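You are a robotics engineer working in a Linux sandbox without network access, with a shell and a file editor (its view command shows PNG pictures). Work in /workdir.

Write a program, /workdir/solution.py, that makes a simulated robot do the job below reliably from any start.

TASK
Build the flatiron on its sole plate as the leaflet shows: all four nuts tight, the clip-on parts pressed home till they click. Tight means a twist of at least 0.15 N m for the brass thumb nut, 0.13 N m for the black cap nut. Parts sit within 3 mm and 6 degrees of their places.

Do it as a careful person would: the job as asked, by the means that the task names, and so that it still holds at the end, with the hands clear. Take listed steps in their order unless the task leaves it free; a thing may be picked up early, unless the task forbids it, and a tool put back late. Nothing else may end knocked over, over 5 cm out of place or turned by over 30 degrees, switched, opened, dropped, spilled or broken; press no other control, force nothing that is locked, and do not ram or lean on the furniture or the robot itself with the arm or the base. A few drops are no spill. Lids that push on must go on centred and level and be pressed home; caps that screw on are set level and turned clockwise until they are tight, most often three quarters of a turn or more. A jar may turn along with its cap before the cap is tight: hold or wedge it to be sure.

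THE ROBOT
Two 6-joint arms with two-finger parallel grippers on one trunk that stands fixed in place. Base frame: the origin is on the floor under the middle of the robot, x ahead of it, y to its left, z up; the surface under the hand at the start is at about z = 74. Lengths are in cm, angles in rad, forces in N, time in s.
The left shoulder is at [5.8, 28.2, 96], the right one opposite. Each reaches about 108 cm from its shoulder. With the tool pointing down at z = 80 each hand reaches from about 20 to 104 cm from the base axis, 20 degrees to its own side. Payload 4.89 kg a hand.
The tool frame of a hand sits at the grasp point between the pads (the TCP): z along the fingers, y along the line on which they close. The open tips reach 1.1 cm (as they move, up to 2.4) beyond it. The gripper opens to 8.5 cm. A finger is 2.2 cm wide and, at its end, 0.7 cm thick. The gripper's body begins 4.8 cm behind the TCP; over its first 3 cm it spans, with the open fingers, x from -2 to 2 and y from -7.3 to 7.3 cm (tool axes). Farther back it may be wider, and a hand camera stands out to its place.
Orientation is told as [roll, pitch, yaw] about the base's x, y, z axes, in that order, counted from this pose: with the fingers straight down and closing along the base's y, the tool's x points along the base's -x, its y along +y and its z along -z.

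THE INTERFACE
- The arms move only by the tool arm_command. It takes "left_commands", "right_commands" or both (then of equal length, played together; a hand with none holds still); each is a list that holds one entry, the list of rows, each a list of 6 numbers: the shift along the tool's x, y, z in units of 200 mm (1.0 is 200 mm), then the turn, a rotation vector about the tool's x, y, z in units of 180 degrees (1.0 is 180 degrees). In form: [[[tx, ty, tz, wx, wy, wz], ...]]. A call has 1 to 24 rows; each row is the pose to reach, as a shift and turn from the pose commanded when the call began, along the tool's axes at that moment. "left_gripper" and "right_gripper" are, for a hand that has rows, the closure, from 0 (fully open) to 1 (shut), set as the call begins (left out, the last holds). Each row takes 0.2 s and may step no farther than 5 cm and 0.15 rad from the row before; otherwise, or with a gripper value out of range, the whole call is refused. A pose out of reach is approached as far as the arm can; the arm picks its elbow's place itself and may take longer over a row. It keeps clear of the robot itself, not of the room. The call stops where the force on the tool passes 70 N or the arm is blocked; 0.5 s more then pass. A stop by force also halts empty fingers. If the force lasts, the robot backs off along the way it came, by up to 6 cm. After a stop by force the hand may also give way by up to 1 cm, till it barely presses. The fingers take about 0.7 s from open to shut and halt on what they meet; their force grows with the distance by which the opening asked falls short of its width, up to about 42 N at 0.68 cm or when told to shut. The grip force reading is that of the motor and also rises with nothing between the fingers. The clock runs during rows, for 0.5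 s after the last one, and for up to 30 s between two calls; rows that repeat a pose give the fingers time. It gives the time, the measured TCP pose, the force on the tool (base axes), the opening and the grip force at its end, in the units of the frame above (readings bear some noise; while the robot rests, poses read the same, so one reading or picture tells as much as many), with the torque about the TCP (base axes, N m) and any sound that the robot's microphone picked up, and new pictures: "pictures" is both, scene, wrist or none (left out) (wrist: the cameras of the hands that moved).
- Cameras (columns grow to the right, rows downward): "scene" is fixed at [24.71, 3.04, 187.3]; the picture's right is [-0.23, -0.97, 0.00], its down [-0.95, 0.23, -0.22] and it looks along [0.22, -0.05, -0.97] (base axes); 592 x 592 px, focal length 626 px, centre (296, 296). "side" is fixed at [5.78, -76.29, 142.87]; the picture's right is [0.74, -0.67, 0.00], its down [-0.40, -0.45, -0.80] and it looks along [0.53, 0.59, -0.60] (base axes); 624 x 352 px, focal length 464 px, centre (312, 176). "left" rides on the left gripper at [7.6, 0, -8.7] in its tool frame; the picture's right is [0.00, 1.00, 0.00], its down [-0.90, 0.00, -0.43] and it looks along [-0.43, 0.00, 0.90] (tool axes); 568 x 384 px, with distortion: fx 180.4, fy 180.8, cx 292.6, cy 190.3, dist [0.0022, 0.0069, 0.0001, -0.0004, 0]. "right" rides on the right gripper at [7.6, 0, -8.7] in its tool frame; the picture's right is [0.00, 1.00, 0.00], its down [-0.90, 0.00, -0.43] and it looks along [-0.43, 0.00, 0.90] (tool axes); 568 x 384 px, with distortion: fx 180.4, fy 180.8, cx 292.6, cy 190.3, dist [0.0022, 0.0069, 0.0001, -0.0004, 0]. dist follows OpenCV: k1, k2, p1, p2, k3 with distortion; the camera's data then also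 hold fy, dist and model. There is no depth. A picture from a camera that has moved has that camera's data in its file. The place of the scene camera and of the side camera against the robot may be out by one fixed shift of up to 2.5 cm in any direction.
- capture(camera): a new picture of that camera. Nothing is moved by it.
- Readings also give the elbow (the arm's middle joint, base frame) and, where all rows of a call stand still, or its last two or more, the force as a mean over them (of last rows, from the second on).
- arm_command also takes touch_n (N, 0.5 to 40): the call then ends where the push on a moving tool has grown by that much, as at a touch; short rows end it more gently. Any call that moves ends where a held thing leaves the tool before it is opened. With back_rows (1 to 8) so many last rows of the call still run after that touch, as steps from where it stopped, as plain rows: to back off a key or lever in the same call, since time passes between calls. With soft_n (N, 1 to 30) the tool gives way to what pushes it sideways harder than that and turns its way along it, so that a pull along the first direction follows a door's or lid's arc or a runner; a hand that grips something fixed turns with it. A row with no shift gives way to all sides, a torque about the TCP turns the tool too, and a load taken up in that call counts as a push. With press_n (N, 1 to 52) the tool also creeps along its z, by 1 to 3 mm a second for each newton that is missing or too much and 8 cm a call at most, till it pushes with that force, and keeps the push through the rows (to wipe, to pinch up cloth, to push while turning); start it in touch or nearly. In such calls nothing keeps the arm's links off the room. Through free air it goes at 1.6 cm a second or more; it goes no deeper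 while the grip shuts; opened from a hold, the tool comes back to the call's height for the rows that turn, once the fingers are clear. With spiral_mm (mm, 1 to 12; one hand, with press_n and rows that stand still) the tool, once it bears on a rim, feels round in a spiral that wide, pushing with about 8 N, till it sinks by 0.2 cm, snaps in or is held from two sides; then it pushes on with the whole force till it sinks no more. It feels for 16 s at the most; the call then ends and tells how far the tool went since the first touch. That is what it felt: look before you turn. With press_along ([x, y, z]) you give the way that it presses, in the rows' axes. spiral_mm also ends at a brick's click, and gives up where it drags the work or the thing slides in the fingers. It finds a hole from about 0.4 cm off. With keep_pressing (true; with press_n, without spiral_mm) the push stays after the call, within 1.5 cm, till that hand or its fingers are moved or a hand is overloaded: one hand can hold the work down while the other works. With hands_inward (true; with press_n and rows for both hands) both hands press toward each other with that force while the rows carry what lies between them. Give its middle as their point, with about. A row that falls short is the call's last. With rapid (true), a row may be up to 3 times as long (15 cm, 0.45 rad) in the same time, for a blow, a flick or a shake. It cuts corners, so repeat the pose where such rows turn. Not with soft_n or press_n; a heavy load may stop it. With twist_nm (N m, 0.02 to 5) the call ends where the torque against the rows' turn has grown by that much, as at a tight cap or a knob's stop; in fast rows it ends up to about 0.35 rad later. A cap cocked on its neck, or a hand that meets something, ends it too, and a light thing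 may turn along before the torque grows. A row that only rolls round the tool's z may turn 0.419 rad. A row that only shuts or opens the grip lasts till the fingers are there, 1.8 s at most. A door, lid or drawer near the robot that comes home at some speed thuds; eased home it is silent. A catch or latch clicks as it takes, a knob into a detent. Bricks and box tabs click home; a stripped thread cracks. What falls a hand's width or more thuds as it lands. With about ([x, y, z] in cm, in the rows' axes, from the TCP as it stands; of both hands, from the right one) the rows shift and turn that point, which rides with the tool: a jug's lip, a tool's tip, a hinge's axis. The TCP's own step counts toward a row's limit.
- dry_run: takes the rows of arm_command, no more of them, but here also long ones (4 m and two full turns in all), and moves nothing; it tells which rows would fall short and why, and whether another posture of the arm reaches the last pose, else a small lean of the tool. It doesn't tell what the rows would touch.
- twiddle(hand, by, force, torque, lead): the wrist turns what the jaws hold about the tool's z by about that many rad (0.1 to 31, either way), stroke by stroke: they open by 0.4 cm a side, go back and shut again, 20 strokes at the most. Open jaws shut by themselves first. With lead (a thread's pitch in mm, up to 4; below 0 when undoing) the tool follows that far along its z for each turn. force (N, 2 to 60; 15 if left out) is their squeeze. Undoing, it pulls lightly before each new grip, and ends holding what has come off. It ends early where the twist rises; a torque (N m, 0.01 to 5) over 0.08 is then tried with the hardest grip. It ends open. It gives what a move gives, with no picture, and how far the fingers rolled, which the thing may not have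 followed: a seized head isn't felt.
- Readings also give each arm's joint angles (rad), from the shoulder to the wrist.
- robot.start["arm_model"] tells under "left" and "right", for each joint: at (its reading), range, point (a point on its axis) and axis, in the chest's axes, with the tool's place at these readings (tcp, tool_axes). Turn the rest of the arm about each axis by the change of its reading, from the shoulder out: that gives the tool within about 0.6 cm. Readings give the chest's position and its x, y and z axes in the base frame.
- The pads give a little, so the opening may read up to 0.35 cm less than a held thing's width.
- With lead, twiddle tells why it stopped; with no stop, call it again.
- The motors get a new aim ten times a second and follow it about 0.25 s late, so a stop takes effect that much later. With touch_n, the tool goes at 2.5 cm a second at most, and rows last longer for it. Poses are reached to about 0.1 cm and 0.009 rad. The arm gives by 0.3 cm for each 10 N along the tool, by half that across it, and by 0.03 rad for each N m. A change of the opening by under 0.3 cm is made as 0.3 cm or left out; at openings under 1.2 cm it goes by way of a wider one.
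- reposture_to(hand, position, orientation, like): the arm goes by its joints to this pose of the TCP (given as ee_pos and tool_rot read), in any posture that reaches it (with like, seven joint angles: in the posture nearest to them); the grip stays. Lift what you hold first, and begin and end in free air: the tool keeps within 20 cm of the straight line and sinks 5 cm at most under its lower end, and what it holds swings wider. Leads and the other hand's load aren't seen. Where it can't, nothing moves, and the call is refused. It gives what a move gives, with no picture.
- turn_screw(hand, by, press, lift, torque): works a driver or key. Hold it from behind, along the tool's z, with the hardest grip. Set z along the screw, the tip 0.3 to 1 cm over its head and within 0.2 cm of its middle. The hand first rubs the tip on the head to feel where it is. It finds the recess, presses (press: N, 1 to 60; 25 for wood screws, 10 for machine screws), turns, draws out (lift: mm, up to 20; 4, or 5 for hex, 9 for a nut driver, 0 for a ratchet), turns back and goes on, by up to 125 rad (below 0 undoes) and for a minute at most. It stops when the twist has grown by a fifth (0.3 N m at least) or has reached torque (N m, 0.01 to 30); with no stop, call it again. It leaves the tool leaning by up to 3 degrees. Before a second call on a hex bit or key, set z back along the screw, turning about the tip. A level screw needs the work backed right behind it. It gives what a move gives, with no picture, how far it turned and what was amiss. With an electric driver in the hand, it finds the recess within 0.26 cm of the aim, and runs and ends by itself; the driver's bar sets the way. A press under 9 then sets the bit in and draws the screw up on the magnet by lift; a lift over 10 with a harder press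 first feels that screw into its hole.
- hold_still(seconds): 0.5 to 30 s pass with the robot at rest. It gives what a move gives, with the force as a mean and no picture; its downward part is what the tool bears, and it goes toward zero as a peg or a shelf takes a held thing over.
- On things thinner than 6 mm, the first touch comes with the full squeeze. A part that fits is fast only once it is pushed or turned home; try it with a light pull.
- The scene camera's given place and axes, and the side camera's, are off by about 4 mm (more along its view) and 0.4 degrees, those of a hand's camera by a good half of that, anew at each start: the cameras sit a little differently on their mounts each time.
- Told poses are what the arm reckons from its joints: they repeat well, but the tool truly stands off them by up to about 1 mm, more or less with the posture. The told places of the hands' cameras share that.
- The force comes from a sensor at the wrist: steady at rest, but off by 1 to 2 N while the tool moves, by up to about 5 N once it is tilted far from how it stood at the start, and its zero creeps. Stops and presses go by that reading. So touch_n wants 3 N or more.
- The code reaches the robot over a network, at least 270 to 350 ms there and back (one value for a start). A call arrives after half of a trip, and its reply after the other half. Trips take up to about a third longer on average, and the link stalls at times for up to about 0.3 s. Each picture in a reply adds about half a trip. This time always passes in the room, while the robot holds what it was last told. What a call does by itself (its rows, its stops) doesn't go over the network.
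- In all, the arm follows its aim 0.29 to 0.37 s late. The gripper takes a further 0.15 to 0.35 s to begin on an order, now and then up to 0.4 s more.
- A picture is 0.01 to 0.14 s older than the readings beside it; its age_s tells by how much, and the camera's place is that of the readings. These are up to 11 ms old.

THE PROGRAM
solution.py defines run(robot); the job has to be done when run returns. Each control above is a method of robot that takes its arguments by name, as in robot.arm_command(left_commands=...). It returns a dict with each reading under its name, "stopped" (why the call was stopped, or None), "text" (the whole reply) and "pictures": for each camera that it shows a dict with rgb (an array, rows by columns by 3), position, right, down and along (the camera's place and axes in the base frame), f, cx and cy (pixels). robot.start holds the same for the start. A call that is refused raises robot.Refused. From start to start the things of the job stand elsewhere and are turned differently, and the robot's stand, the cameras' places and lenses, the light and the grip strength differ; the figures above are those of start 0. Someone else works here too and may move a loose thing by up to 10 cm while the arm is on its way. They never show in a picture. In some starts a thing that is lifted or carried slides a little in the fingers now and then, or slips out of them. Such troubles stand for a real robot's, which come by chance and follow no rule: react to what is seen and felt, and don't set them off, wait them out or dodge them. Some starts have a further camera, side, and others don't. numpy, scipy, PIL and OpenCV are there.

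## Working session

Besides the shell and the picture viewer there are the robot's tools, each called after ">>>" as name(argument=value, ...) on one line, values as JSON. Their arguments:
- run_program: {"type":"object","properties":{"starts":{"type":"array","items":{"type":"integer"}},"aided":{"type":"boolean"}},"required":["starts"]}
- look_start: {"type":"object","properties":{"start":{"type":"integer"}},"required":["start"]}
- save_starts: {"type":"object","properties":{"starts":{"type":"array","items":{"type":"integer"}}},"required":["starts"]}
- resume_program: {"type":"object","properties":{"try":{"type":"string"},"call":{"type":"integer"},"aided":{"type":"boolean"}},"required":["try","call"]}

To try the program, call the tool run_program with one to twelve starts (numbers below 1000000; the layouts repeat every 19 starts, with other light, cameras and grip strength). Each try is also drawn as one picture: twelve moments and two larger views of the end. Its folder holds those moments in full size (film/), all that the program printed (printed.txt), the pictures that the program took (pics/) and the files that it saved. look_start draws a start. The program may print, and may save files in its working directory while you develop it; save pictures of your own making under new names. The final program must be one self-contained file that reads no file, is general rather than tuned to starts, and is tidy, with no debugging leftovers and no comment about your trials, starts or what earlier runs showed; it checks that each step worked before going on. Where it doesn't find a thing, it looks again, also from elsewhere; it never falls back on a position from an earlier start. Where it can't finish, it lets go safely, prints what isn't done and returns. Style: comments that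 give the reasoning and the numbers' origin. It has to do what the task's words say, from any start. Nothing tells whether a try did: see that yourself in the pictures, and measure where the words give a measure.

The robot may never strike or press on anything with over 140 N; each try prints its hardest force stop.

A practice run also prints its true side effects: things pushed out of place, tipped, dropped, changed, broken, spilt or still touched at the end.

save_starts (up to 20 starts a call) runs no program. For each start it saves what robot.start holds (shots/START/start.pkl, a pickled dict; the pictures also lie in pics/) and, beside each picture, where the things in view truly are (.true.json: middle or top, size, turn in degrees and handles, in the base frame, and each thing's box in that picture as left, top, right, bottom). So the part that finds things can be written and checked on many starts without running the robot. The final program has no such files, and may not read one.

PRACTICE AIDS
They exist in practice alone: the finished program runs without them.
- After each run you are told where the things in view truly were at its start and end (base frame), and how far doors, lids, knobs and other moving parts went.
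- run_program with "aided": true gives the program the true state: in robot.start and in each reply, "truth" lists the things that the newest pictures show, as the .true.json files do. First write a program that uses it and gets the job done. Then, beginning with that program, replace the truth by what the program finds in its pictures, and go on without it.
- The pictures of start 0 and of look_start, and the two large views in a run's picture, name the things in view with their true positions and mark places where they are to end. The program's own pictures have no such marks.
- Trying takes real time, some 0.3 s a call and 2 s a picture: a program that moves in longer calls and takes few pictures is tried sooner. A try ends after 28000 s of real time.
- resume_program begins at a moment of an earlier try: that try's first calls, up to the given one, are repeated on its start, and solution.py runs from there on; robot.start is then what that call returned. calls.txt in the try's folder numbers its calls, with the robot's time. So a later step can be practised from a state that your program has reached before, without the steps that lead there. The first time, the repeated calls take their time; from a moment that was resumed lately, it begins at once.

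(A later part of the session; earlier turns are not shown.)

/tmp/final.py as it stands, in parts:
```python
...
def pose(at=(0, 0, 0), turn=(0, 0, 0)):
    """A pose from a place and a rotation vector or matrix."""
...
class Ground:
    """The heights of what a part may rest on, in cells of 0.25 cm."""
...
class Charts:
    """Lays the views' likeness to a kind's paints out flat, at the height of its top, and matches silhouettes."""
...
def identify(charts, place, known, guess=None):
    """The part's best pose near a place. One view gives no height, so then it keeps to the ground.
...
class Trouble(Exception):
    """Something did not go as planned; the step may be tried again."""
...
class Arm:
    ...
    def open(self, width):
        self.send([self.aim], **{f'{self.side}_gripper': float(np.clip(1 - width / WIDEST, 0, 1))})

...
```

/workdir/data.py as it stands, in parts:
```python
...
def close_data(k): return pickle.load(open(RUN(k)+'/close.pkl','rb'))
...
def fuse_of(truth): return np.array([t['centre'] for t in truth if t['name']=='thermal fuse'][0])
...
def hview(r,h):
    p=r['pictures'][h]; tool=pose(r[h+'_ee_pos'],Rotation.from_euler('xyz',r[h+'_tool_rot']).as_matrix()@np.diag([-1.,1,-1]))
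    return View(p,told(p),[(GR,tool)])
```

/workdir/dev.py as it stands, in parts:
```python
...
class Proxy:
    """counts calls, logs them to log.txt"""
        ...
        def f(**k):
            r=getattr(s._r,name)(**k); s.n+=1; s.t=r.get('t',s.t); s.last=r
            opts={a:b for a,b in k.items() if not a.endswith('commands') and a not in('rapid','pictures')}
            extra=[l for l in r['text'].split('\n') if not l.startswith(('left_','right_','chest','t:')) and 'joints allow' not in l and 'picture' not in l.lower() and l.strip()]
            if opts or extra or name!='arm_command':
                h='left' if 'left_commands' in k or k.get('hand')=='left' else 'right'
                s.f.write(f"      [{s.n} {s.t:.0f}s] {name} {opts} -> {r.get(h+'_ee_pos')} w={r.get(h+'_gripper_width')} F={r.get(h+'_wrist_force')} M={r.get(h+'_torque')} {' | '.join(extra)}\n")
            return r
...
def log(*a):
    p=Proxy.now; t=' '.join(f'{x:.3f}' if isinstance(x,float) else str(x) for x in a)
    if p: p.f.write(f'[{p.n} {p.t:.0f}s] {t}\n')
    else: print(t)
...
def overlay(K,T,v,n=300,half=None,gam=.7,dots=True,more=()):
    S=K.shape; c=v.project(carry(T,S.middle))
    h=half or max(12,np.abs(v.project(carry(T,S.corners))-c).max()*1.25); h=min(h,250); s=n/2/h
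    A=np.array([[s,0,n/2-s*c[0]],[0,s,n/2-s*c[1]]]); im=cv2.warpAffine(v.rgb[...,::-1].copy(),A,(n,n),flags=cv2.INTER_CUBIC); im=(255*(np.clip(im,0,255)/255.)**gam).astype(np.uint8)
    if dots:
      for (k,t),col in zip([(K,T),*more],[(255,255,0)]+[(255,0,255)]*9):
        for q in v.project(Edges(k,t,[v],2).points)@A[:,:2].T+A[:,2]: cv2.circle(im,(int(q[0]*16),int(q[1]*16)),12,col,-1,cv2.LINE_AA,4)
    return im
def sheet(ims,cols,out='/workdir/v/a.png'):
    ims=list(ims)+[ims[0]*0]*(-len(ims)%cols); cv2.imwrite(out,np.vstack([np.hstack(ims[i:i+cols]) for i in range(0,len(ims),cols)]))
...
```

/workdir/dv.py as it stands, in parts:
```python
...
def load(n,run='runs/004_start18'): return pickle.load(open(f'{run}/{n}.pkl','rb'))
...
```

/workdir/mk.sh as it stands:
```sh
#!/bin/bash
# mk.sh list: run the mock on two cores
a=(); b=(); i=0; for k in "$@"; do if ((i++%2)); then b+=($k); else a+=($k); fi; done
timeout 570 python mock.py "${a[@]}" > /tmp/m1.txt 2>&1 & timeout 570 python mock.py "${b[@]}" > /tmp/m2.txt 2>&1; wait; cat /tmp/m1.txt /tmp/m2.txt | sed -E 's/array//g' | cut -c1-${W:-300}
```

```bash
cd /workdir; cat show.py; cat data.py; ls runs; python - <<'E'
import pickle
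from dev import *
CL=pickle.load(open('cl.pkl','rb'))
for c in CL:
    if 'lamp' in c[1] and c[2] is not None: print(c[0], c[2][:3,3].round(1), c[2][:3,2].round(2), c[3:] if len(c)>3 else '')
E
```

```text
"""show.py run pattern... : overlays of kept views"""
from dev import *
run=glob.glob(f'runs/{sys.argv[1]}*')[0]; n=int(os.environ.get('N',260)); ims=[]
fs=sorted({f for p in sys.argv[2:] for f in glob.glob(f'{run}/k*{p}*.pkl')})
for f in fs:
    views,t,T0=kept(f)[:3]
    for v in views[:int(os.environ.get('V',3))]:
        im=overlay(t.kind,t.T,v,n,half=float(os.environ.get('H',0)) or None,dots=not os.environ.get('RAW')); cv2.putText(im,os.path.basename(f)[1:-4][:24]+' %.2f'%t.score,(2,12),0,.4,(0,255,0),1); ims.append(im)
sheet(ims,min(len(ims),1560//n))
import os; os.environ['OMP_NUM_THREADS']=os.environ['OPENBLAS_NUM_THREADS']='1'
from dev import *
cv2.setNumThreads(1)
np.set_printoptions(precision=3,suppress=True,linewidth=170)
def RUN(k): return f'/workdir/runs/007_start{k}' if k<12 else f'/workdir/runs/008_start{k}'
def survey_data(k): return pickle.load(open(RUN(k)+'/survey.pkl','rb'))
def close_data(k): return pickle.load(open(RUN(k)+'/close.pkl','rb'))
def told(p): return pose(p['position'],Rotation.from_matrix(np.c_[p['right'],p['down'],p['along']]).as_matrix())
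def fuse_of(truth): return np.array([t['centre'] for t in truth if t['name']=='thermal fuse'][0])
MOUNT0=pose((7.577,0,-8.687),Rotation.from_matrix(np.array([[0,1,0],[-.9028,0,-.43],[-.43,0,.9028]]).T).as_matrix())
GR=Shape([box((-1.2,1.2),(s*4.2,s*7.5)[::s],(-7,1.15)) for s in (1,-1)]+[box((-2.2,2.2),(-7.5,7.5),(-12,-3.5))])
KN={'heating element':HEATER,'insulating plate':INSULATOR,'pressure plate':PRESSURE_PLATE,'steel cover':COVER,'handle deck':DECK,'brass thumb nut':BRASS_NUT,'thermal fuse':FUSE,'terminal block':TERMINAL,'thermostat':THERMOSTAT,'black cap nut':CAP_NUT,'heat dial':DIAL,'iron handle':HANDLE,'heel rest':HEEL_REST,'cord guard':CORD_GUARD,'lamp':LAMP}
def hview(r,h):
    p=r['pictures'][h]; tool=pose(r[h+'_ee_pos'],Rotation.from_euler('xyz',r[h+'_tool_rot']).as_matrix()@np.diag([-1.,1,-1]))
    return View(p,told(p),[(GR,tool)])
002_start0
003_start0
004_start18
005_start0
005_start1
005_start2
005_start3
006_start2
007_start0
007_start1
007_start10
007_start11
007_start2
007_start3
007_start4
007_start5
007_start6
007_start7
007_start8
007_start9
008_start12
008_start13
008_start14
008_start15
008_start16
008_start17
008_start18
010_start19
010_start20
010_start21
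010_start22
010_start23
010_start24
010_start25
010_start26
010_start27
010_start28
011_start31
012_start31
013_start23
013_start24
013_start27
013_start30
013_start36
014_start1
015_start1
016_start20
017_start20
018_start20
019_start20
020_start116
020_start117
020_start118
020_start132
0 [ 54.2 -18.3  75.1] [-0.   -0.01  1.  ] ({'name': 'lamp', 'centre': [np.float64(53.83262772668395), np.float64(-18.839350792146117), np.float64(75.7)], 'foot_top_z': [74.9, 76.3], 'size': [1.3, 1.3, 1.3]}, np.float64(0.84632781498827), [np.float64(0.8709634803676859), np.float64(0.7746169857647607), np.float64(0.8239398020033485)], array([0.323, 0.539, 0.041]), 0.08328758400000025, 'right', 13)
1 [ 40.8 -10.1  75.2] [-0.   -0.01  1.  ] ({'name': 'lamp', 'centre': [np.float64(40.742151692989), np.float64(-10.050387746047209), np.float64(75.7)], 'foot_top_z': [74.9, 76.3], 'size': [1.3, 1.3, 1.3]}, np.float64(0.7381726165340514), [np.float64(0.7128898937838845), np.float64(0.655803014117047), np.float64(0.7766006350215174)], array([ 0.052, -0.094,  0.195]), 0.08175904300000081, 'right', 13)
2 [ 48.7 -30.3  75. ] [-0.03 -0.02  1.  ] ({'name': 'lamp', 'centre': [np.float64(48.08526554306156), np.float64(-30.054084496911695), np.float64(75.7)], 'foot_top_z': [74.9, 76.3], 'size': [1.3, 1.3, 1.3]}, np.float64(0.6146531360591588), [np.float64(0.8568757908261815), np.float64(0.6942555555444002), np.float64(0.2908313249529355)], array([ 0.619, -0.277, -0.026]), 0.08912765799999978, 'right', 12)
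3 [85.3  5.3 74.7] [-0.03 -0.07  1.  ] ({'name': 'lamp', 'centre': [np.float64(85.22043343019986), np.float64(5.299644816415963), np.float64(75.7)], 'foot_top_z': [74.9, 76.3], 'size': [1.3, 1.3, 1.3]}, np.float64(0.7258075005078288), [np.float64(0.768511292096305), np.float64(0.6346131582426608), np.float64(0.7451553018925163)], array([ 0.025, -0.011, -0.293]), 0.09113312999999995, 'left', 2)
4 [63.4  3.8 74.8] [ 0.   -0.02  1.  ] ({'name': 'lamp', 'centre': [np.float64(63.27788148556185), np.float64(3.7948755899658577), np.float64(75.7)], 'foot_top_z': [74.9, 76.3], 'size': [1.3, 1.3, 1.3]}, np.float64(0.8183824444991978), [np.float64(0.875732336375392), np.float64(0.7505839354700686), np.float64(0.7707331601923029)], array([ 0.152,  0.006, -0.22 ]), 0.08289276299999981, 'left', 2)
5 [54.   3.1 74.8] [-0.01 -0.04  1.  ] ({'name': 'lamp', 'centre': [np.float64(53.83940938918444), np.float64(2.408010009993937), np.float64(75.7)], 'foot_top_z': [74.9, 76.3], 'size': [1.3, 1.3, 1.3]}, np.float64(0.810409703537177), [np.float64(0.8821762844687059), np.float64(0.7404116673483944), np.float64(0.7554349972929029)], array([ 0.169,  0.626, -0.21 ]), 0.0807605520000001, 'left', 8)
6 [84.1 19.5 74.1] [ 0.3  -0.91  0.28] ({'name': 'lamp', 'centre': [np.float64(83.88346660280997), np.float64(19.311158393165126), np.float64(75.7)], 'foot_top_z': [74.9, 76.3], 'size': [1.3, 1.3, 1.3]}, np.float64(0.3568598398964716), [np.float64(0.3851054672758033), np.float64(0.25304141825437454), np.float64(0.41525705821770936)], array([ 0.393, -0.409, -1.423]), 0.09154951000000011, 'left', 3)
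7 [ 75.9 -23.9  74.8] [ 0.   -0.02  1.  ] ({'name': 'lamp', 'centre': [np.float64(75.96792290511355), np.float64(-23.881023986581557), np.float64(75.7)], 'foot_top_z': [74.9, 76.3], 'size': [1.3, 1.3, 1.3]}, np.float64(0.7217837552417267), [np.float64(0.7449750002495655), np.float64(0.6263621048289216), np.float64(0.749992670938385)], array([-0.061, -0.027, -0.193]), 0.08463588499999908, 'right', 10)
8 [ 54.7 -23.5  75. ] [ 0.02 -0.02  1.  ] ({'name': 'lamp', 'centre': [np.float64(54.69375882402014), np.float64(-24.410149533795984), np.float64(75.7)], 'foot_top_z': [74.9, 76.3], 'size': [1.3, 1.3, 1.3]}, np.float64(0.8033138999990752), [np.float64(0.9056113266907486), np.float64(0.727144506986966), np.float64(0.7329572022129882)], array([ 0.017,  0.916, -0.038]), 0.08427552500000068, 'right', 11)
9 [46.6 19.8 74.9] [0.01 0.03 1.  ] ({'name': 'lamp', 'centre': [np.float64(46.94499564788933), np.float64(21.162098720190595), np.float64(75.7)], 'foot_top_z': [74.9, 76.3], 'size': [1.3, 1.3, 1.3]}, np.float64(0.7656512042538958), [np.float64(0.7639182654019341), np.float64(0.64312586168598), np.float64(0.8298273338189546)], array([-0.332, -1.361, -0.078]), 0.08540779600000015, 'left', 5)
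11 [44.2  0.7 75. ] [0.02 0.01 1.  ] ({'name': 'lamp', 'centre': [np.float64(44.18945380741148), np.float64(1.7234207556085792), np.float64(75.7)], 'foot_top_z': [74.9, 76.3], 'size': [1.3, 1.3, 1.3]}, np.float64(0.7302418687799069), [np.float64(0.8555954920749536), np.float64(0.5957442080453823), np.float64(0.7088695286443872)], array([ 0.027, -0.997, -0.05 ]), 0.08320326399999978, 'right', 15)
12 [34.5  3.3 74.5] [0.02 0.   1.  ] ({'name': 'lamp', 'centre': [np.float64(34.663604075041164), np.float64(3.662315603806297), np.float64(75.7)], 'foot_top_z': [74.9, 76.3], 'size': [1.3, 1.3, 1.3]}, np.float64(0.801325924111458), [np.float64(0.7795001873411196), np.float64(0.7478508654088744), np.float64(0.8002645619214536)], array([-0.141, -0.383, -0.536]), 0.08773809800000265, 'left', 8)
13 [44.5  5.1 75.1] [0.01 0.   1.  ] ({'name': 'lamp', 'centre': [np.float64(44.218553515268425), np.float64(4.022798508477091), np.float64(75.7)], 'foot_top_z': [74.9, 76.3], 'size': [1.3, 1.3, 1.3]}, np.float64(0.7930155301238222), [np.float64(0.8095666130991703), np.float64(0.7021158212413507), np.float64(0.7994714207846736)], array([0.267, 1.053, 0.052]), 0.08433962499999836, 'left', 5)
14 [ 63.1 -26.6  74.7] [-0.02  0.03  1.  ] ({'name': 'lamp', 'centre': [np.float64(63.11995899173668), np.float64(-26.511974423832083), np.float64(75.7)], 'foot_top_z': [74.9, 76.3], 'size': [1.3, 1.3, 1.3]}, np.float64(0.6726815131686311), [np.float64(0.8626759032023303), np.float64(0.5444259342598304), np.float64(0.6189761093628003)], array([ 0.001, -0.025, -0.366]), 0.08291638300000059, 'right', 11)
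15 [67.9  1.5 74.5] [-0.02 -0.05  1.  ] ({'name': 'lamp', 'centre': [np.float64(67.69989133561492), np.float64(2.6266940761735604), np.float64(75.7)], 'foot_top_z': [74.9, 76.3], 'size': [1.3, 1.3, 1.3]}, np.float64(0.6218194572443072), [np.float64(0.7416595349853504), np.float64(0.6409408589445037), np.float64(0.46859082955405706)], array([ 0.188, -1.124, -0.531]), 0.08358580500000024, 'left', 3)
16 [ 76.2 -10.6  74.9] [-0.    0.02  1.  ] ({'name': 'lamp', 'centre': [np.float64(76.09398640802425), np.float64(-9.884405137884208), np.float64(75.7)], 'foot_top_z': [74.9, 76.3], 'size': [1.3, 1.3, 1.3]}, np.float64(0.7438336357751905), [np.float64(0.8241447137898773), np.float64(0.6874800368221149), np.float64(0.6968052846626186)], array([ 0.141, -0.733, -0.141]), 0.08219353399999818, 'right', 15)
17 [80.5  2.8 74.6] [ 0.01 -0.03  1.  ] ({'name': 'lamp', 'centre': [np.float64(80.40923923556024), np.float64(2.7648393646048763), np.float64(75.7)], 'foot_top_z': [74.9, 76.3], 'size': [1.3, 1.3, 1.3]}, np.float64(0.6915099398238521), [np.float64(0.6973495297070315), np.float64(0.7033777015256042), np.float64(0.619335182044156)], array([ 0.126,  0.031, -0.466]), 0.08200141300000041, 'left', 6)
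18 [52.2  5.7 74.7] [ 0. -0.  1.] ({'name': 'lamp', 'centre': [np.float64(52.312643949855854), np.float64(5.592340658808751), np.float64(75.7)], 'foot_top_z': [74.9, 76.3], 'size': [1.3, 1.3, 1.3]}, np.float64(0.8593333194663892), [np.float64(0.913079835471842), np.float64(0.7850076505089083), np.float64(0.8176103661298899)], array([-0.074,  0.057, -0.363]), 0.08681402599999899, 'left', 3)
```

```bash
cd /workdir; cat t22.py | head -50; python - <<'E'
from data import *
d=close_data(6)
print(type(d), len(d))
for x in d:
    print(type(x), [type(y).__name__ for y in x] if isinstance(x,(list,tuple)) else '', x[0]['name'] if isinstance(x[0],dict) else x[0])
E
```

```text
from data import *
from multiprocessing import Pool
def job(k):
    truth,close=close_data(k); f=fuse_of(truth); B=pose((f[0]+10.5,f[1]-2.95,BOARD_TOP)); G=Ground(B); out=[]
    for n,(t,h,vs) in enumerate(close):
        K=KN[t['name']]
        
        views=[hview(r,h) for r in vs]
        tt=[x for r in vs[-1:] for x in r['truth'] if x['name']==t['name']]
        tt=min(tt,key=lambda x:norm(np.subtract(x['centre'],t['centre']))) if tt else t
        x=identify(Charts(K,views,B,[]),np.array(tt['centre'][:2]),G,[],pose(np.add(tt['centre'],(3,3,0))))
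        T2=fit(K,about_middle(K,x.T,UPSIDE_DOWN),views,FREE,(3,2))
        out.append((k,n,K.name,x.T,T2,round(np.degrees(np.arccos(x.T[2,2].clip(-1,1)))),tt.get('tilt'),round(x.score,2),round(agreement(K,T2,views),2),np.round(mark_contrast(K,x.T,views),2),np.round(mark_contrast(K,T2,views),2)))
    return out
if __name__=='__main__':
    R=sum(Pool(2).map(job,range(19)),[]); pickle.dump(R,open('cl2.pkl','wb'))
    for r in sorted(R,key=lambda r:r[2]):
        if (r[6] is not None and abs(r[5]-r[6])>4) or (r[6] is None and r[5]) or r[7]<(.35 if r[2]=='cover' else .5) or (KINDS[r[2]].two_faced and r[2]!='dial' and (min(r[9],default=1)<.25 or max(r[10],default=0)>.15)): print(r[0],r[2][:6],*r[5:])
<class 'tuple'> 2
<class 'list'> ['dict', 'dict', 'dict', 'dict', 'dict', 'dict', 'dict', 'dict', 'dict', 'dict', 'dict', 'dict', 'dict', 'dict', 'dict', 'dict', 'dict'] heating element
<class 'list'> ['tuple', 'tuple', 'tuple', 'tuple', 'tuple', 'tuple', 'tuple', 'tuple', 'tuple', 'tuple', 'tuple', 'tuple', 'tuple', 'tuple', 'tuple', 'tuple'] ({'name': 'pressure plate', 'centre': [80.2, 33.3, 76.4], 'size': [15.2, 6.0, 1.2], 'yaw': 35.0, 'tilt': 0, 'foot_top_z': [75.8, 77.0]}, 'left', [{'stopped': None, 'text': "t: 19.9\nleft_ee_pos: [78.69, 33.3, 86.0]\nleft_tool_rot: [0.0, 0.0, 0.0]\nleft_wrist_force: [-0.4, 0.5, 0.1]\nleft_mean force: [-0.32, 0.1, 0.14]\nleft_torque: [-0.06, -0.07, 0.0]\nleft_gripper_width: 8.52\nleft_grip_force: 0.2\nleft_joint angles: [-0.065, 0.698, 0.0, 1.36, 2.058, 1.571, -0.065]\nleft_elbow: [33.3, 43.09, 128.6]\nright_ee_pos: [30.03, -72.03, 108.0]\nright_tool_rot: [0.0, 0.0, -0.001]\nright_wrist_force: [0.1, 0.0, 0.0]\nright_mean force: [0.39, -0.1, -0.07]\nright_torque: [-0.01, 0.06, 0.01]\nright_gripper_width: 8.52\nright_grip_force: 0.0\nright_joint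 angles: [-1.251, -0.309, 0.0, 1.99, 1.681, 1.571, -1.251]\nright_elbow: [2.6, -29.49, 136.51]\nleft joints allow a turn about the tool's z of: [2.967, -2.967]\nchest position: [0.01, -0.01, 96.03]\nchest axes: [[1.0, 0.0, 0.0], [0.0, 1.0, 0.0], [0.0, 0.0, 1.0]]", 't': 19.9, 'left_ee_pos': [78.69, 33.3, 86.0], 'left_tool_rot': [0.0, 0.0, 0.0], 'left_wrist_force': [-0.4, 0.5, 0.1], 'left_mean force': [-0.32, 0.1, 0.14], 'left_torque': [-0.06, -0.07, 0.0], 'left_gripper_width': 8.52, 'left_grip_force': 0.2, 'left_joint angles': [-0.065, 0.698, 0.0, 1.36, 2.058, 1.571, -0.065], 'left_elbow': [33.3, 43.09, 128.6], 'right_ee_pos': [30.03, -72.03, 108.0], 'right_tool_rot': [0.0, 0.0, -0.001], 'right_wrist_force': [0.1, 0.0, 0.0], 'right_mean force': [0.39, -0.1, -0.07], 'right_torque': [-0.01, 0.06, 0.01], 'right_gripper_width': 8.52, 'right_grip_force': 0.0, 'right_joint angles': [-1.251, -0.309, 0.0, 1.99, 1.681, 1.571, -1.251], 'right_elbow': [2.6, -29.49, 136.51], "left joints allow a turn about the tool's z of": [2.967, -2.967], 'chest position': [0.01, -0.01, 96.03], 'chest axes': [[1.0, 0.0, 0.0], [0.0, 1.0, 0.0], [0.0, 0.0, 1.0]], 'truth': [{'name': 'heating element', 'centre': [55.0, 26.3, 76.0], 'size': [15.2, 6.0, 0.4], 'yaw': -90.0, 'tilt': 0, 'foot_top_z': [75.8, 76.2]}, {'name': 'insulating plate', 'centre': [65.5, 26.3, 76.0], 'size': [15.2, 6.0, 0.4], 'yaw': -90.0, 'tilt': 0, 'foot_top_z': [75.8, 76.2]}, {'name': 'pressure plate', 'centre': [80.2, 33.3, 76.4], 'size': [15.2, 6.0, 1.2], 'yaw': 35.0, 'tilt': 0, 'foot_top_z': [75.8, 77.0]}, {'name': 'steel cover', 'centre': [78.9, -36.1, 76.6], 'size': [19.6, 9.7, 3.5], 'yaw': -180.0, 'tilt': 0, 'foot_top_z': [74.9, 78.4]}, {'name': 'handle deck', 'centre': [63.8, -32.4, 76.1], 'size': [17.4, 6.0, 0.7], 'yaw': -90.0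, 'tilt': 0, 'foot_top_z': [75.8, 76.5]}, {'name': 'brass thumb nut', 'centre': [68.5, 16.1, 75.4], 'size': [2.2, 2.2, 1.1], 'yaw': 162.0, 'tilt': 0, 'foot_top_z': [74.9, 76.0]}, {'name': 'brass thumb nut', 'centre': [77.0, 15.5, 75.4], 'size': [2.2, 2.2, 1.1], 'yaw': -101.0, 'tilt': 0, 'foot_top_z': [74.9, 76.0]}, {'name': 'thermal fuse', 'centre': [55.5, -0.5, 76.1], 'size': [2.6, 0.9, 0.9], 'yaw': -90.0, 'tilt': 0, 'foot_top_z': [75.7, 76.6]}, {'name': 'terminal block', 'centre': [59.1, 8.5, 75.4], 'size': [1.1, 3.4, 1.4], 'yaw': 17.0, 'tilt': 90, 'foot_top_z': [74.9, 76.0]}, {'name': 'thermostat', 'centre': [48.7, -22.5, 75.3], 'size': [2.6, 1.8, 3.8], 'yaw': 121.0, 'tilt': 90, 'foot_top_z': [74.0, 76.6]}, {'name': 'black cap nut', 'centre': [78.5, 20.5, 75.7], 'size': [1.9, 1.9, 1.6], 'yaw': -118.0, 'tilt': 0, 'foot_top_z': [74.9, 76.5]}, {'name': 'black cap nut', 'centre': [69.0, -17.1, 75.7], 'size': [1.9, 1.9, 1.6], 'yaw': 41.0, 'tilt': 0, 'foot_top_z': [74.9, 76.5]}, {'name': 'heat dial', 'centre': [48.6, 0.8, 75.4], 'size': [4.0, 4.0, 1.3], 'yaw': -158.0, 'tilt': 26, 'foot_top_z': [73.7, 77.1]}, {'name': 'iron handle', 'centre': [53.1, -39.7, 76.3], 'size': [16.9, 2.8, 6.8], 'yaw': -176.0, 'tilt': 90, 'foot_top_z': [74.9, 77.7]}, {'name': 'heel rest', 'centre': [80.3, -0.1, 75.6], 'size': [1.4, 5.4, 3.6], 'yaw': 140.0, 'tilt': 90, 'foot_top_z': [74.9, 76.3]}, {'name': 'cord guard', 'centre': [64.5, 13.5, 75.6], 'size': [1.6, 1.6, 3.6], 'yaw': 100.0, 'tilt': 97, 'foot_top_z': [74.3, 76.8]}], 'pictures': {'left': {'position': array([71.13, 33.27, 94.64]), 'right': array([-0.002,  1.   , -0.001]), 'down': array([0.903, 0.002, 0.43 ]), 'along': array([ 0.43 , -0.   , -0.903]), 'f': 180.4, 'cx': 292.6, 'cy': 190.3, 'fy': 180.8, 'dist': array([ 0.002,  0.007,  0.   ,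 -0.   ,  0.   ]), 'model': 'radial', 'age_s': 0.114, 'rgb': array([[[181, 144,  99],
        [181, 145,  98],
        [181, 143,  97],
        ...,
        [207, 195, 179],
        [208, 196, 178],
        [208, 195, 180]],

       [[183, 145, 100],
        [181, 145,  98],
        [180, 144,  97],
        ...,
        [204, 194, 177],
        [206, 195, 178],
        [209, 196, 181]],

       [[182, 146, 100],
        [181, 145,  99],
        [181, 145,  99],
        ...,
        [204, 193, 177],
        [206, 195, 179],
        [210, 197, 182]],

       ...,

       [[127, 120, 109],
        [128, 120, 111],
        [128, 120, 110],
        ...,
        [ 45,  42,  37],
        [ 46,  42,  38],
        [ 48,  44,  40]],

       [[127, 119, 110],
        [126, 120, 110],
        [127, 120, 110],
        ...,
        [ 45,  42,  37],
        [ 48,  43,  39],
        [ 48,  43,  39]],

       [[130, 123, 115],
        [126, 118, 109],
        [126, 118, 110],
        ...,
        [ 43,  39,  35],
        [ 47,  42,  38],
        [ 45,  41,  37]]], shape=(384, 568, 3), dtype=uint8)}}}, {'stopped': None, 'text': "t: 23.1\nleft_ee_pos: [87.76, 43.05, 85.98]\nleft_tool_rot: [0.0, 0.0, 0.0]\nleft_wrist_force: [-0.4, 0.1, 0.1]\nleft_mean force: [-0.39, -0.08, -0.07]\nleft_torque: [-0.01, -0.08, 0.0]\nleft_gripper_width: 8.52\nleft_grip_force: 0.0\nleft_joint angles: [-0.178, 0.904, 0.0, 0.981, 1.885, 1.571, -0.178]\nleft_elbow: [39.03, 47.2, 122.3]\nright_ee_pos: [30.03, -72.03, 108.0]\nright_tool_rot: [0.0, 0.0, -0.001]\nright_wrist_force: [0.1, -0.4, -0.3]\nright_mean force: [0.08, -0.21, -0.09]\nright_torque: [0.06, 0.01, 0.03]\nright_gripper_width: 8.52\nright_grip_force: 0.2\nright_joint angles: [-1.253, -0.309, 0.0, 1.99, 1.681, 1.571, -1.251]\nright_elbow: [2.6, -29.49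, 136.51]\nleft joints allow a turn about the tool's z of: [2.793, -3.142]\nchest position: [0.01, -0.01, 96.03]\nchest axes: [[1.0, 0.0, 0.0], [0.0, 1.0, 0.0], [0.0, 0.0, 1.0]]", 't': 23.1, 'left_ee_pos': [87.76, 43.05, 85.98], 'left_tool_rot': [0.0, 0.0, 0.0], 'left_wrist_force': [-0.4, 0.1, 0.1], 'left_mean force': [-0.39, -0.08, -0.07], 'left_torque': [-0.01, -0.08, 0.0], 'left_gripper_width': 8.52, 'left_grip_force': 0.0, 'left_joint angles': [-0.178, 0.904, 0.0, 0.981, 1.885, 1.571, -0.178], 'left_elbow': [39.03, 47.2, 122.3], 'right_ee_pos': [30.03, -72.03, 108.0], 'right_tool_rot': [0.0, 0.0, -0.001], 'right_wrist_force': [0.1, -0.4, -0.3], 'right_mean force': [0.08, -0.21, -0.09], 'right_torque': [0.06, 0.01, 0.03], 'right_gripper_width': 8.52, 'right_grip_force': 0.2, 'right_joint angles': [-1.253, -0.309, 0.0, 1.99, 1.681, 1.571, -1.251], 'right_elbow': [2.6, -29.49, 136.51], "left joints allow a turn about the tool's z of": [2.793, -3.142], 'chest position': [0.01, -0.01, 96.03], 'chest axes': [[1.0, 0.0, 0.0], [0.0, 1.0, 0.0], [0.0, 0.0, 1.0]], 'truth': [{'name': 'heating element', 'centre': [55.0, 26.3, 76.0], 'size': [15.2, 6.0, 0.4], 'yaw': -90.0, 'tilt': 0, 'foot_top_z': [75.8, 76.2]}, {'name': 'insulating plate', 'centre': [65.5, 26.3, 76.0], 'size': [15.2, 6.0, 0.4], 'yaw': -90.0, 'tilt': 0, 'foot_top_z': [75.8, 76.2]}, {'name': 'pressure plate', 'centre': [80.2, 33.3, 76.4], 'size': [15.2, 6.0, 1.2], 'yaw': 35.0, 'tilt': 0, 'foot_top_z': [75.8, 77.0]}, {'name': 'steel cover', 'centre': [78.9, -36.1, 76.6], 'size': [19.6, 9.7, 3.5], 'yaw': -180.0, 'tilt': 0, 'foot_top_z': [74.9, 78.4]}, {'name': 'handle deck', 'centre': [63.8, -32.4, 76.1], 'size': [17.4, 6.0, 0.7], 'yaw': -90.0, 'tilt': 0, 'foot_top_z': [75.8, 76.5]}, {'name': 'brass thumb nut', 'centre':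 [68.5, 16.1, 75.4], 'size': [2.2, 2.2, 1.1], 'yaw': 162.0, 'tilt': 0, 'foot_top_z': [74.9, 76.0]}, {'name': 'brass thumb nut', 'centre': [77.0, 15.5, 75.4], 'size': [2.2, 2.2, 1.1], 'yaw': -101.0, 'tilt': 0, 'foot_top_z': [74.9, 76.0]}, {'name': 'thermal fuse', 'centre': [55.5, -0.5, 76.1], 'size': [2.6, 0.9, 0.9], 'yaw': -90.0, 'tilt': 0, 'foot_top_z': [75.7, 76.6]}, {'name': 'terminal block', 'centre': [59.1, 8.5, 75.4], 'size': [1.1, 3.4, 1.4], 'yaw': 17.0, 'tilt': 90, 'foot_top_z': [74.9, 76.0]}, {'name': 'thermostat', 'centre': [48.7, -22.5, 75.3], 'size': [2.6, 1.8, 3.8], 'yaw': 121.0, 'tilt': 90, 'foot_top_z': [74.0, 76.6]}, {'name': 'black cap nut', 'centre': [78.5, 20.5, 75.7], 'size': [1.9, 1.9, 1.6], 'yaw': -118.0, 'tilt': 0, 'foot_top_z': [74.9, 76.5]}, {'name': 'black cap nut', 'centre': [69.0, -17.1, 75.7], 'size': [1.9, 1.9, 1.6], 'yaw': 41.0, 'tilt': 0, 'foot_top_z': [74.9, 76.5]}, {'name': 'heat dial', 'centre': [48.6, 0.8, 75.4], 'size': [4.0, 4.0, 1.3], 'yaw': -158.0, 'tilt': 26, 'foot_top_z': [73.7, 77.1]}, {'name': 'iron handle', 'centre': [53.1, -39.7, 76.3], 'size': [16.9, 2.8, 6.8], 'yaw': -176.0, 'tilt': 90, 'foot_top_z': [74.9, 77.7]}, {'name': 'heel rest', 'centre': [80.3, -0.1, 75.6], 'size': [1.4, 5.4, 3.6], 'yaw': 140.0, 'tilt': 90, 'foot_top_z': [74.9, 76.3]}, {'name': 'cord guard', 'centre': [64.5, 13.5, 75.6], 'size': [1.6, 1.6, 3.6], 'yaw': 100.0, 'tilt': 97, 'foot_top_z': [74.3, 76.8]}], 'pictures': {'left': {'position': array([80.24, 43.02, 94.59]), 'right': array([-0.001,  1.   , -0.001]), 'down': array([0.903, 0.002, 0.43 ]), 'along': array([ 0.43 , -0.001, -0.903]), 'f': 180.4, 'cx': 292.6, 'cy': 190.3, 'fy': 180.8, 'dist': array([ 0.002,  0.007,  0.   , -0.   ,  0.   ]), 'model': 'radial', 'age_s': 0.121, 'rgb': array([[[161, 130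,  88],
        [161, 129,  88],
        [161, 128,  87],
        ...,
        [198, 189, 172],
        [201, 192, 175],
        [204, 194, 177]],

       [[163, 130,  89],
        [163, 130,  89],
        [162, 129,  89],
        ...,
        [199, 189, 172],
        [199, 188, 172],
        [201, 189, 173]],

       [[162, 129,  87],
        [164, 131,  89],
        [164, 131,  91],
        ...,
        [200, 188, 171],
        [200, 188, 172],
        [200, 189, 172]],

       ...,

       [[214, 202, 187],
        [205, 194, 179],
        [181, 172, 155],
        ...,
        [ 45,  42,  37],
        [ 46,  43,  38],
        [ 45,  41,  38]],

       [[208, 196, 183],
        [189, 177, 163],
        [154, 143, 126],
        ...,
        [ 45,  41,  37],
        [ 44,  42,  37],
        [ 45,  41,  37]],

       [[200, 188, 175],
        [172, 160, 145],
        [139, 127, 110],
        ...,
        [ 44,  39,  37],
        [ 47,  42,  40],
        [ 45,  41,  38]]], shape=(384, 568, 3), dtype=uint8)}}}, {'stopped': None, 'text': "t: 26.7\nleft_ee_pos: [87.77, 23.56, 85.96]\nleft_tool_rot: [0.0, 0.0, 0.0]\nleft_wrist_force: [-0.3, 0.1, 0.2]\nleft_mean force: [-0.18, 0.11, 0.18]\nleft_torque: [-0.01, -0.05, 0.0]\nleft_gripper_width: 8.52\nleft_grip_force: 0.1\nleft_joint angles: [0.061, 0.962, 0.0, 0.869, 1.833, 1.571, 0.061]\nleft_elbow: [40.8, 39.19, 120.29]\nright_ee_pos: [30.05, -72.0, 108.0]\nright_tool_rot: [0.0, 0.0, -0.001]\nright_wrist_force: [0.2, -0.1, 0.0]\nright_mean force: [0.28, -0.28, -0.18]\nright_torque: [0.01, 0.02, 0.01]\nright_gripper_width: 8.52\nright_grip_force: 0.0\nright_joint angles: [-1.251, -0.309, 0.0, 1.99, 1.681, 1.571, -1.251]\nright_elbow: [2.6, -29.49, 136.51]\nleft joints allow a turn about the tool's z of: [2.967, -2.967]\nchest position: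 [0.01, -0.01, 96.03]\nchest axes: [[1.0, 0.0, 0.0], [0.0, 1.0, 0.0], [0.0, 0.0, 1.0]]", 't': 26.7, 'left_ee_pos': [87.77, 23.56, 85.96], 'left_tool_rot': [0.0, 0.0, 0.0], 'left_wrist_force': [-0.3, 0.1, 0.2], 'left_mean force': [-0.18, 0.11, 0.18], 'left_torque': [-0.01, -0.05, 0.0], 'left_gripper_width': 8.52, 'left_grip_force': 0.1, 'left_joint angles': [0.061, 0.962, 0.0, 0.869, 1.833, 1.571, 0.061], 'left_elbow': [40.8, 39.19, 120.29], 'right_ee_pos': [30.05, -72.0, 108.0], 'right_tool_rot': [0.0, 0.0, -0.001], 'right_wrist_force': [0.2, -0.1, 0.0], 'right_mean force': [0.28, -0.28, -0.18], 'right_torque': [0.01, 0.02, 0.01], 'right_gripper_width': 8.52, 'right_grip_force': 0.0, 'right_joint angles': [-1.251, -0.309, 0.0, 1.99, 1.681, 1.571, -1.251], 'right_elbow': [2.6, -29.49, 136.51], "left joints allow a turn about the tool's z of": [2.967, -2.967], 'chest position': [0.01, -0.01, 96.03], 'chest axes': [[1.0, 0.0, 0.0], [0.0, 1.0, 0.0], [0.0, 0.0, 1.0]], 'truth': [{'name': 'heating element', 'centre': [55.0, 26.3, 76.0], 'size': [15.2, 6.0, 0.4], 'yaw': -90.0, 'tilt': 0, 'foot_top_z': [75.8, 76.2]}, {'name': 'insulating plate', 'centre': [65.5, 26.3, 76.0], 'size': [15.2, 6.0, 0.4], 'yaw': -90.0, 'tilt': 0, 'foot_top_z': [75.8, 76.2]}, {'name': 'pressure plate', 'centre': [80.2, 33.3, 76.4], 'size': [15.2, 6.0, 1.2], 'yaw': 35.0, 'tilt': 0, 'foot_top_z': [75.8, 77.0]}, {'name': 'steel cover', 'centre': [78.9, -36.1, 76.6], 'size': [19.6, 9.7, 3.5], 'yaw': -180.0, 'tilt': 0, 'foot_top_z': [74.9, 78.4]}, {'name': 'handle deck', 'centre': [63.8, -32.4, 76.1], 'size': [17.4, 6.0, 0.7], 'yaw': -90.0, 'tilt': 0, 'foot_top_z': [75.8, 76.5]}, {'name': 'brass thumb nut', 'centre': [68.5, 16.1, 75.4], 'size': [2.2, 2.2, 1.1], 'yaw': 162.0, 'tilt': 0, 'foot_top_z': [74.9,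 76.0]}, {'name': 'brass thumb nut', 'centre': [77.0, 15.5, 75.4], 'size': [2.2, 2.2, 1.1], 'yaw': -101.0, 'tilt': 0, 'foot_top_z': [74.9, 76.0]}, {'name': 'thermal fuse', 'centre': [55.5, -0.5, 76.1], 'size': [2.6, 0.9, 0.9], 'yaw': -90.0, 'tilt': 0, 'foot_top_z': [75.7, 76.6]}, {'name': 'terminal block', 'centre': [59.1, 8.5, 75.4], 'size': [1.1, 3.4, 1.4], 'yaw': 17.0, 'tilt': 90, 'foot_top_z': [74.9, 76.0]}, {'name': 'thermostat', 'centre': [48.7, -22.5, 75.3], 'size': [2.6, 1.8, 3.8], 'yaw': 121.0, 'tilt': 90, 'foot_top_z': [74.0, 76.6]}, {'name': 'black cap nut', 'centre': [78.5, 20.5, 75.7], 'size': [1.9, 1.9, 1.6], 'yaw': -118.0, 'tilt': 0, 'foot_top_z': [74.9, 76.5]}, {'name': 'black cap nut', 'centre': [69.0, -17.1, 75.7], 'size': [1.9, 1.9, 1.6], 'yaw': 41.0, 'tilt': 0, 'foot_top_z': [74.9, 76.5]}, {'name': 'heat dial', 'centre': [48.6, 0.8, 75.4], 'size': [4.0, 4.0, 1.3], 'yaw': -158.0, 'tilt': 26, 'foot_top_z': [73.7, 77.1]}, {'name': 'iron handle', 'centre': [53.1, -39.7, 76.3], 'size': [16.9, 2.8, 6.8], 'yaw': -176.0, 'tilt': 90, 'foot_top_z': [74.9, 77.7]}, {'name': 'heel rest', 'centre': [80.3, -0.1, 75.6], 'size': [1.4, 5.4, 3.6], 'yaw': 140.0, 'tilt': 90, 'foot_top_z': [74.9, 76.3]}, {'name': 'cord guard', 'centre': [64.5, 13.5, 75.6], 'size': [1.6, 1.6, 3.6], 'yaw': 100.0, 'tilt': 97, 'foot_top_z': [74.3, 76.8]}], 'pictures': {'left': {'position': array([80.23, 23.52, 94.59]), 'right': array([-0.001,  1.   , -0.001]), 'down': array([0.903, 0.002, 0.43 ]), 'along': array([ 0.43 , -0.001, -0.903]), 'f': 180.4, 'cx': 292.6, 'cy': 190.3, 'fy': 180.8, 'dist': array([ 0.002,  0.007,  0.   , -0.   ,  0.   ]), 'model': 'radial', 'age_s': 0.093, 'rgb': array([[[169, 135,  94],
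        [170, 137,  97],
        [170, 136,  96],
        ...,
        [199, 188, 172],
        [197, 186, 171],
        [198, 186, 170]],

       [[170, 137,  96],
        [170, 136,  96],
        [169, 135,  96],
        ...,
        [200, 190, 172],
        [201, 190, 174],
        [200, 188, 172]],

       [[168, 135,  93],
        [170, 137,  95],
        [171, 137,  97],
        ...,
        [200, 190, 171],
        [201, 190, 173],
        [200, 188, 173]],

       ...,

       [[212, 201, 187],
        [210, 200, 186],
        [211, 201, 187],
        ...,
        [ 49,  45,  41],
        [ 50,  45,  41],
        [ 49,  44,  40]],

       [[210, 199, 185],
        [207, 197, 183],
        [211, 200, 188],
        ...,
        [ 48,  45,  41],
        [ 49,  45,  41],
        [ 48,  45,  40]],

       [[210, 199, 184],
        [207, 197, 182],
        [210, 201, 187],
        ...,
        [ 48,  44,  40],
        [ 48,  42,  39],
        [ 49,  46,  42]]], shape=(384, 568, 3), dtype=uint8)}}}])
```

```bash
cd /workdir; cat > t32.py <<'E'
from data import *
truth,close=close_data(6); f=fuse_of(truth); B=pose((f[0]+10.5,f[1]-2.95,BOARD_TOP)); G=Ground(B)
t,h,vs=[c for c in close if c[0]['name']=='lamp'][0]
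views=[hview(r,h) for r in vs]
x=identify(Charts(LAMP,views,G,[]),np.array(t['centre'][:2]),[],pose(np.add(t['centre'],(0,0,-1))))
print(B[:3,3],x.centre,x.T[:3,2],x.score)
sheet([overlay(LAMP,x.T,v,400,half=40,dots=d) for d in (False,True) for v in views],3)
E
python t32.py
```

```text
[66.   -3.45 74.89] [84.39  18.727 74.654] [0.981 0.194 0.   ] 0.6630900131535333
```

View /workdir/v/a.png

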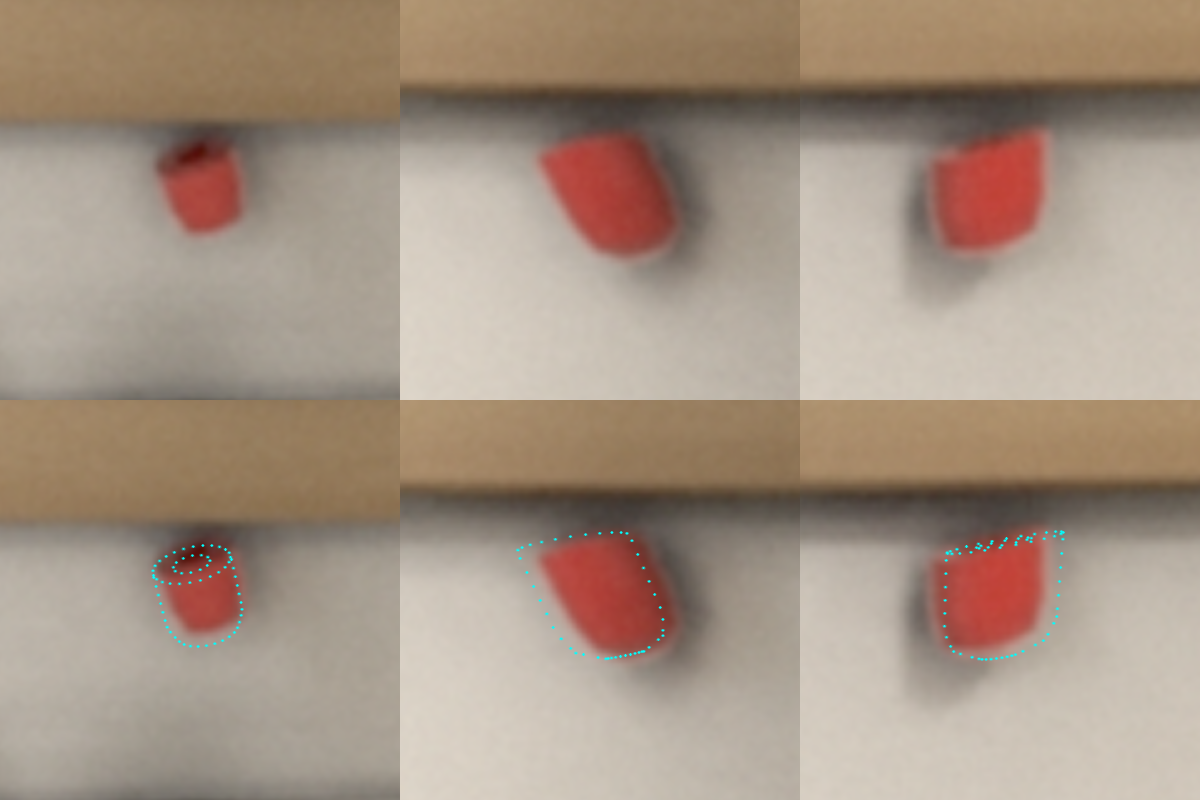

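```bash
cd /workdir; cat >> t32.py <<'E'
CL=pickle.load(open('cl.pkl','rb'))
CL=[(c[0],c[1],x.T,*c[3:]) if c[0]==6 and c[1]=='lamp' else c for c in CL]
pickle.dump(CL,open('cl.pkl','wb'))
E
python t32.py; time ./mk.sh 6 19 20 21 22 23 24 25 26 27 28 29 30 31 32 33 34 35 36 37
```

```text
[66.   -3.45 74.89] [84.39  18.727 74.654] [0.981 0.194 0.   ] 0.6630900131535333
6 OK 2055s cpu 25 term:l-rel ther:r-rel cap :l-fit(3.2) dial:l-fit(3.2) hand:r-han lamp:l-rel lamp:l-rel heel:l-rel heel:r-rel cord:l-rel
20 OK 2038s cpu 20 term:l-rel ther:r-rel hand:r-han heel:r-rel heel:r-rel cord:l-rel cord:l-rel
22 OK 2021s cpu 21 term:r-rel ther:r-rel dial:l-rel hand:r-han heel:l-rel cord:r-rel
24 OK 2041s cpu 17 term:r-rel term:r-rel ther:l-rel hand:r-han heel:r-rel cord:r-rel cord:r-rel
26 OK 2118s cpu 86 aside[heel rest True] bras:r-rel term:l-rel term:l-rel hand:r-han lamp:l-rel lamp:l-rel cord:l-rel cord:l-rel
28 OK 2040s cpu 15 term:l-rel lamp:l-rel lamp:l-rel heel:r-rel heel:r-rel cord:r-rel
30 OK 2007s cpu 18 term:r-rel ther:r-rel cap :r-rel(3.0) heel:r-rel cord:l-rel cord:l-rel
32 OK 2047s cpu 17 term:r-rel ther:r-rel hand:r-han lamp:l-rel heel:l-rel cord:r-rel cord:r-rel
34 OK 2117s cpu 17 term:l-rel(2.5) term:l-rel(3.0) ther:r-rel(3.4) deck:r-fit(3.3) dial:l-rel dial:l-rel hand:r-han heel:r-rel heel:r-rel cord:r-rel
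36 OK 2052s cpu 15 term:r-rel term:r-rel fuse:l-rel(3.0) ther:r-rel hand:r-han heel:l-rel heel:l-rel cord:r-rel
19 OK 2163s cpu 35 pres:r-rel(3.2) term:r-rel ther:l-rel cap :r-rel cap :r-rel dial:r-rel hand:r-han heel:r-rel cord:l-rel cord:r-rel
21 OK 2089s cpu 20 insu:l-fit(3.1) bras:l-rel term:r-rel term:r-rel ther:r-rel dial:r-rel(3.4) hand:r-han heel:r-rel cord:r-rel(3.1)
23 OK 2049s cpu 39 bras:l-rel bras:r-rel term:r-rel ther:r-rel hand:r-han heel:r-rel cord:l-rel
25 FAILED 1732s cpu 24 term:l-rel term:l-rel ther:r-rel cap :l-fit(3.2) aside[lamp True] !!there is no way to take the dial !!there is no way to take the dial
27 FAILED 155s cpu 2 !!the views of the pressure plate do not agree !!the views of the pressure plate do not agree
29 OK 1982s cpu 15 term:r-rel ther:r-rel cap :r-rel hand:l-han heel:l-rel heel:l-rel
31 FAILED 172s cpu 3 !!the views of the pressure plate do not agree !!the views of the pressure plate do not agree
33 OK 2146s cpu 26 term:r-rel ther:r-rel hand:r-han lamp:r-rel lamp:r-rel heel:l-rel heel:r-rel cord:l-rel cord:r-rel
35 OK 2173s cpu 25 term:r-rel term:r-rel ther:r-rel deck:r-rel cap :r-rel hand:r-han lamp:r-rel heel:r-rel heel:l-rel cord:l-rel
37 OK 2153s cpu 20 heat:l-fit(2.2) bras:r-rel(3.7) bras:r-rel term:r-rel ther:l-rel cap :r-rel cap :r-rel heel:r-rel heel:r-rel cord:l-rel
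real	4m21.067s
user	7m54.846s
sys	0m0.565s
```

```bash
cd /workdir; head -c 300 solution.py
```

```text
import sys; sys.path.insert(0,'/workdir')
from dev import *
@guarded
def run(robot):
    Job(robot).run()
```

```bash
cd /workdir; cat >> dev.py <<'E'
def _soft(f):
    def g(*a,**k):
        try: return f(*a,**k)
        except Trouble: raise
        except Exception as e:
            if not Proxy.now or type(e).__name__ not in('ValueError','IndexError','LinAlgError','AttributeError','TypeError','KeyError','StopIteration','error','ZeroDivisionError','QhullError','UnboundLocalError','NameError'): raise
            log('CRASH',traceback.format_exc()); raise Trouble('crash')
    return g
Job.do=_soft(Job.do); Job.start_over=_soft(Job.start_over)
E
cp -r src src_021; python -c "import solution"
```

```text
(no output)
```

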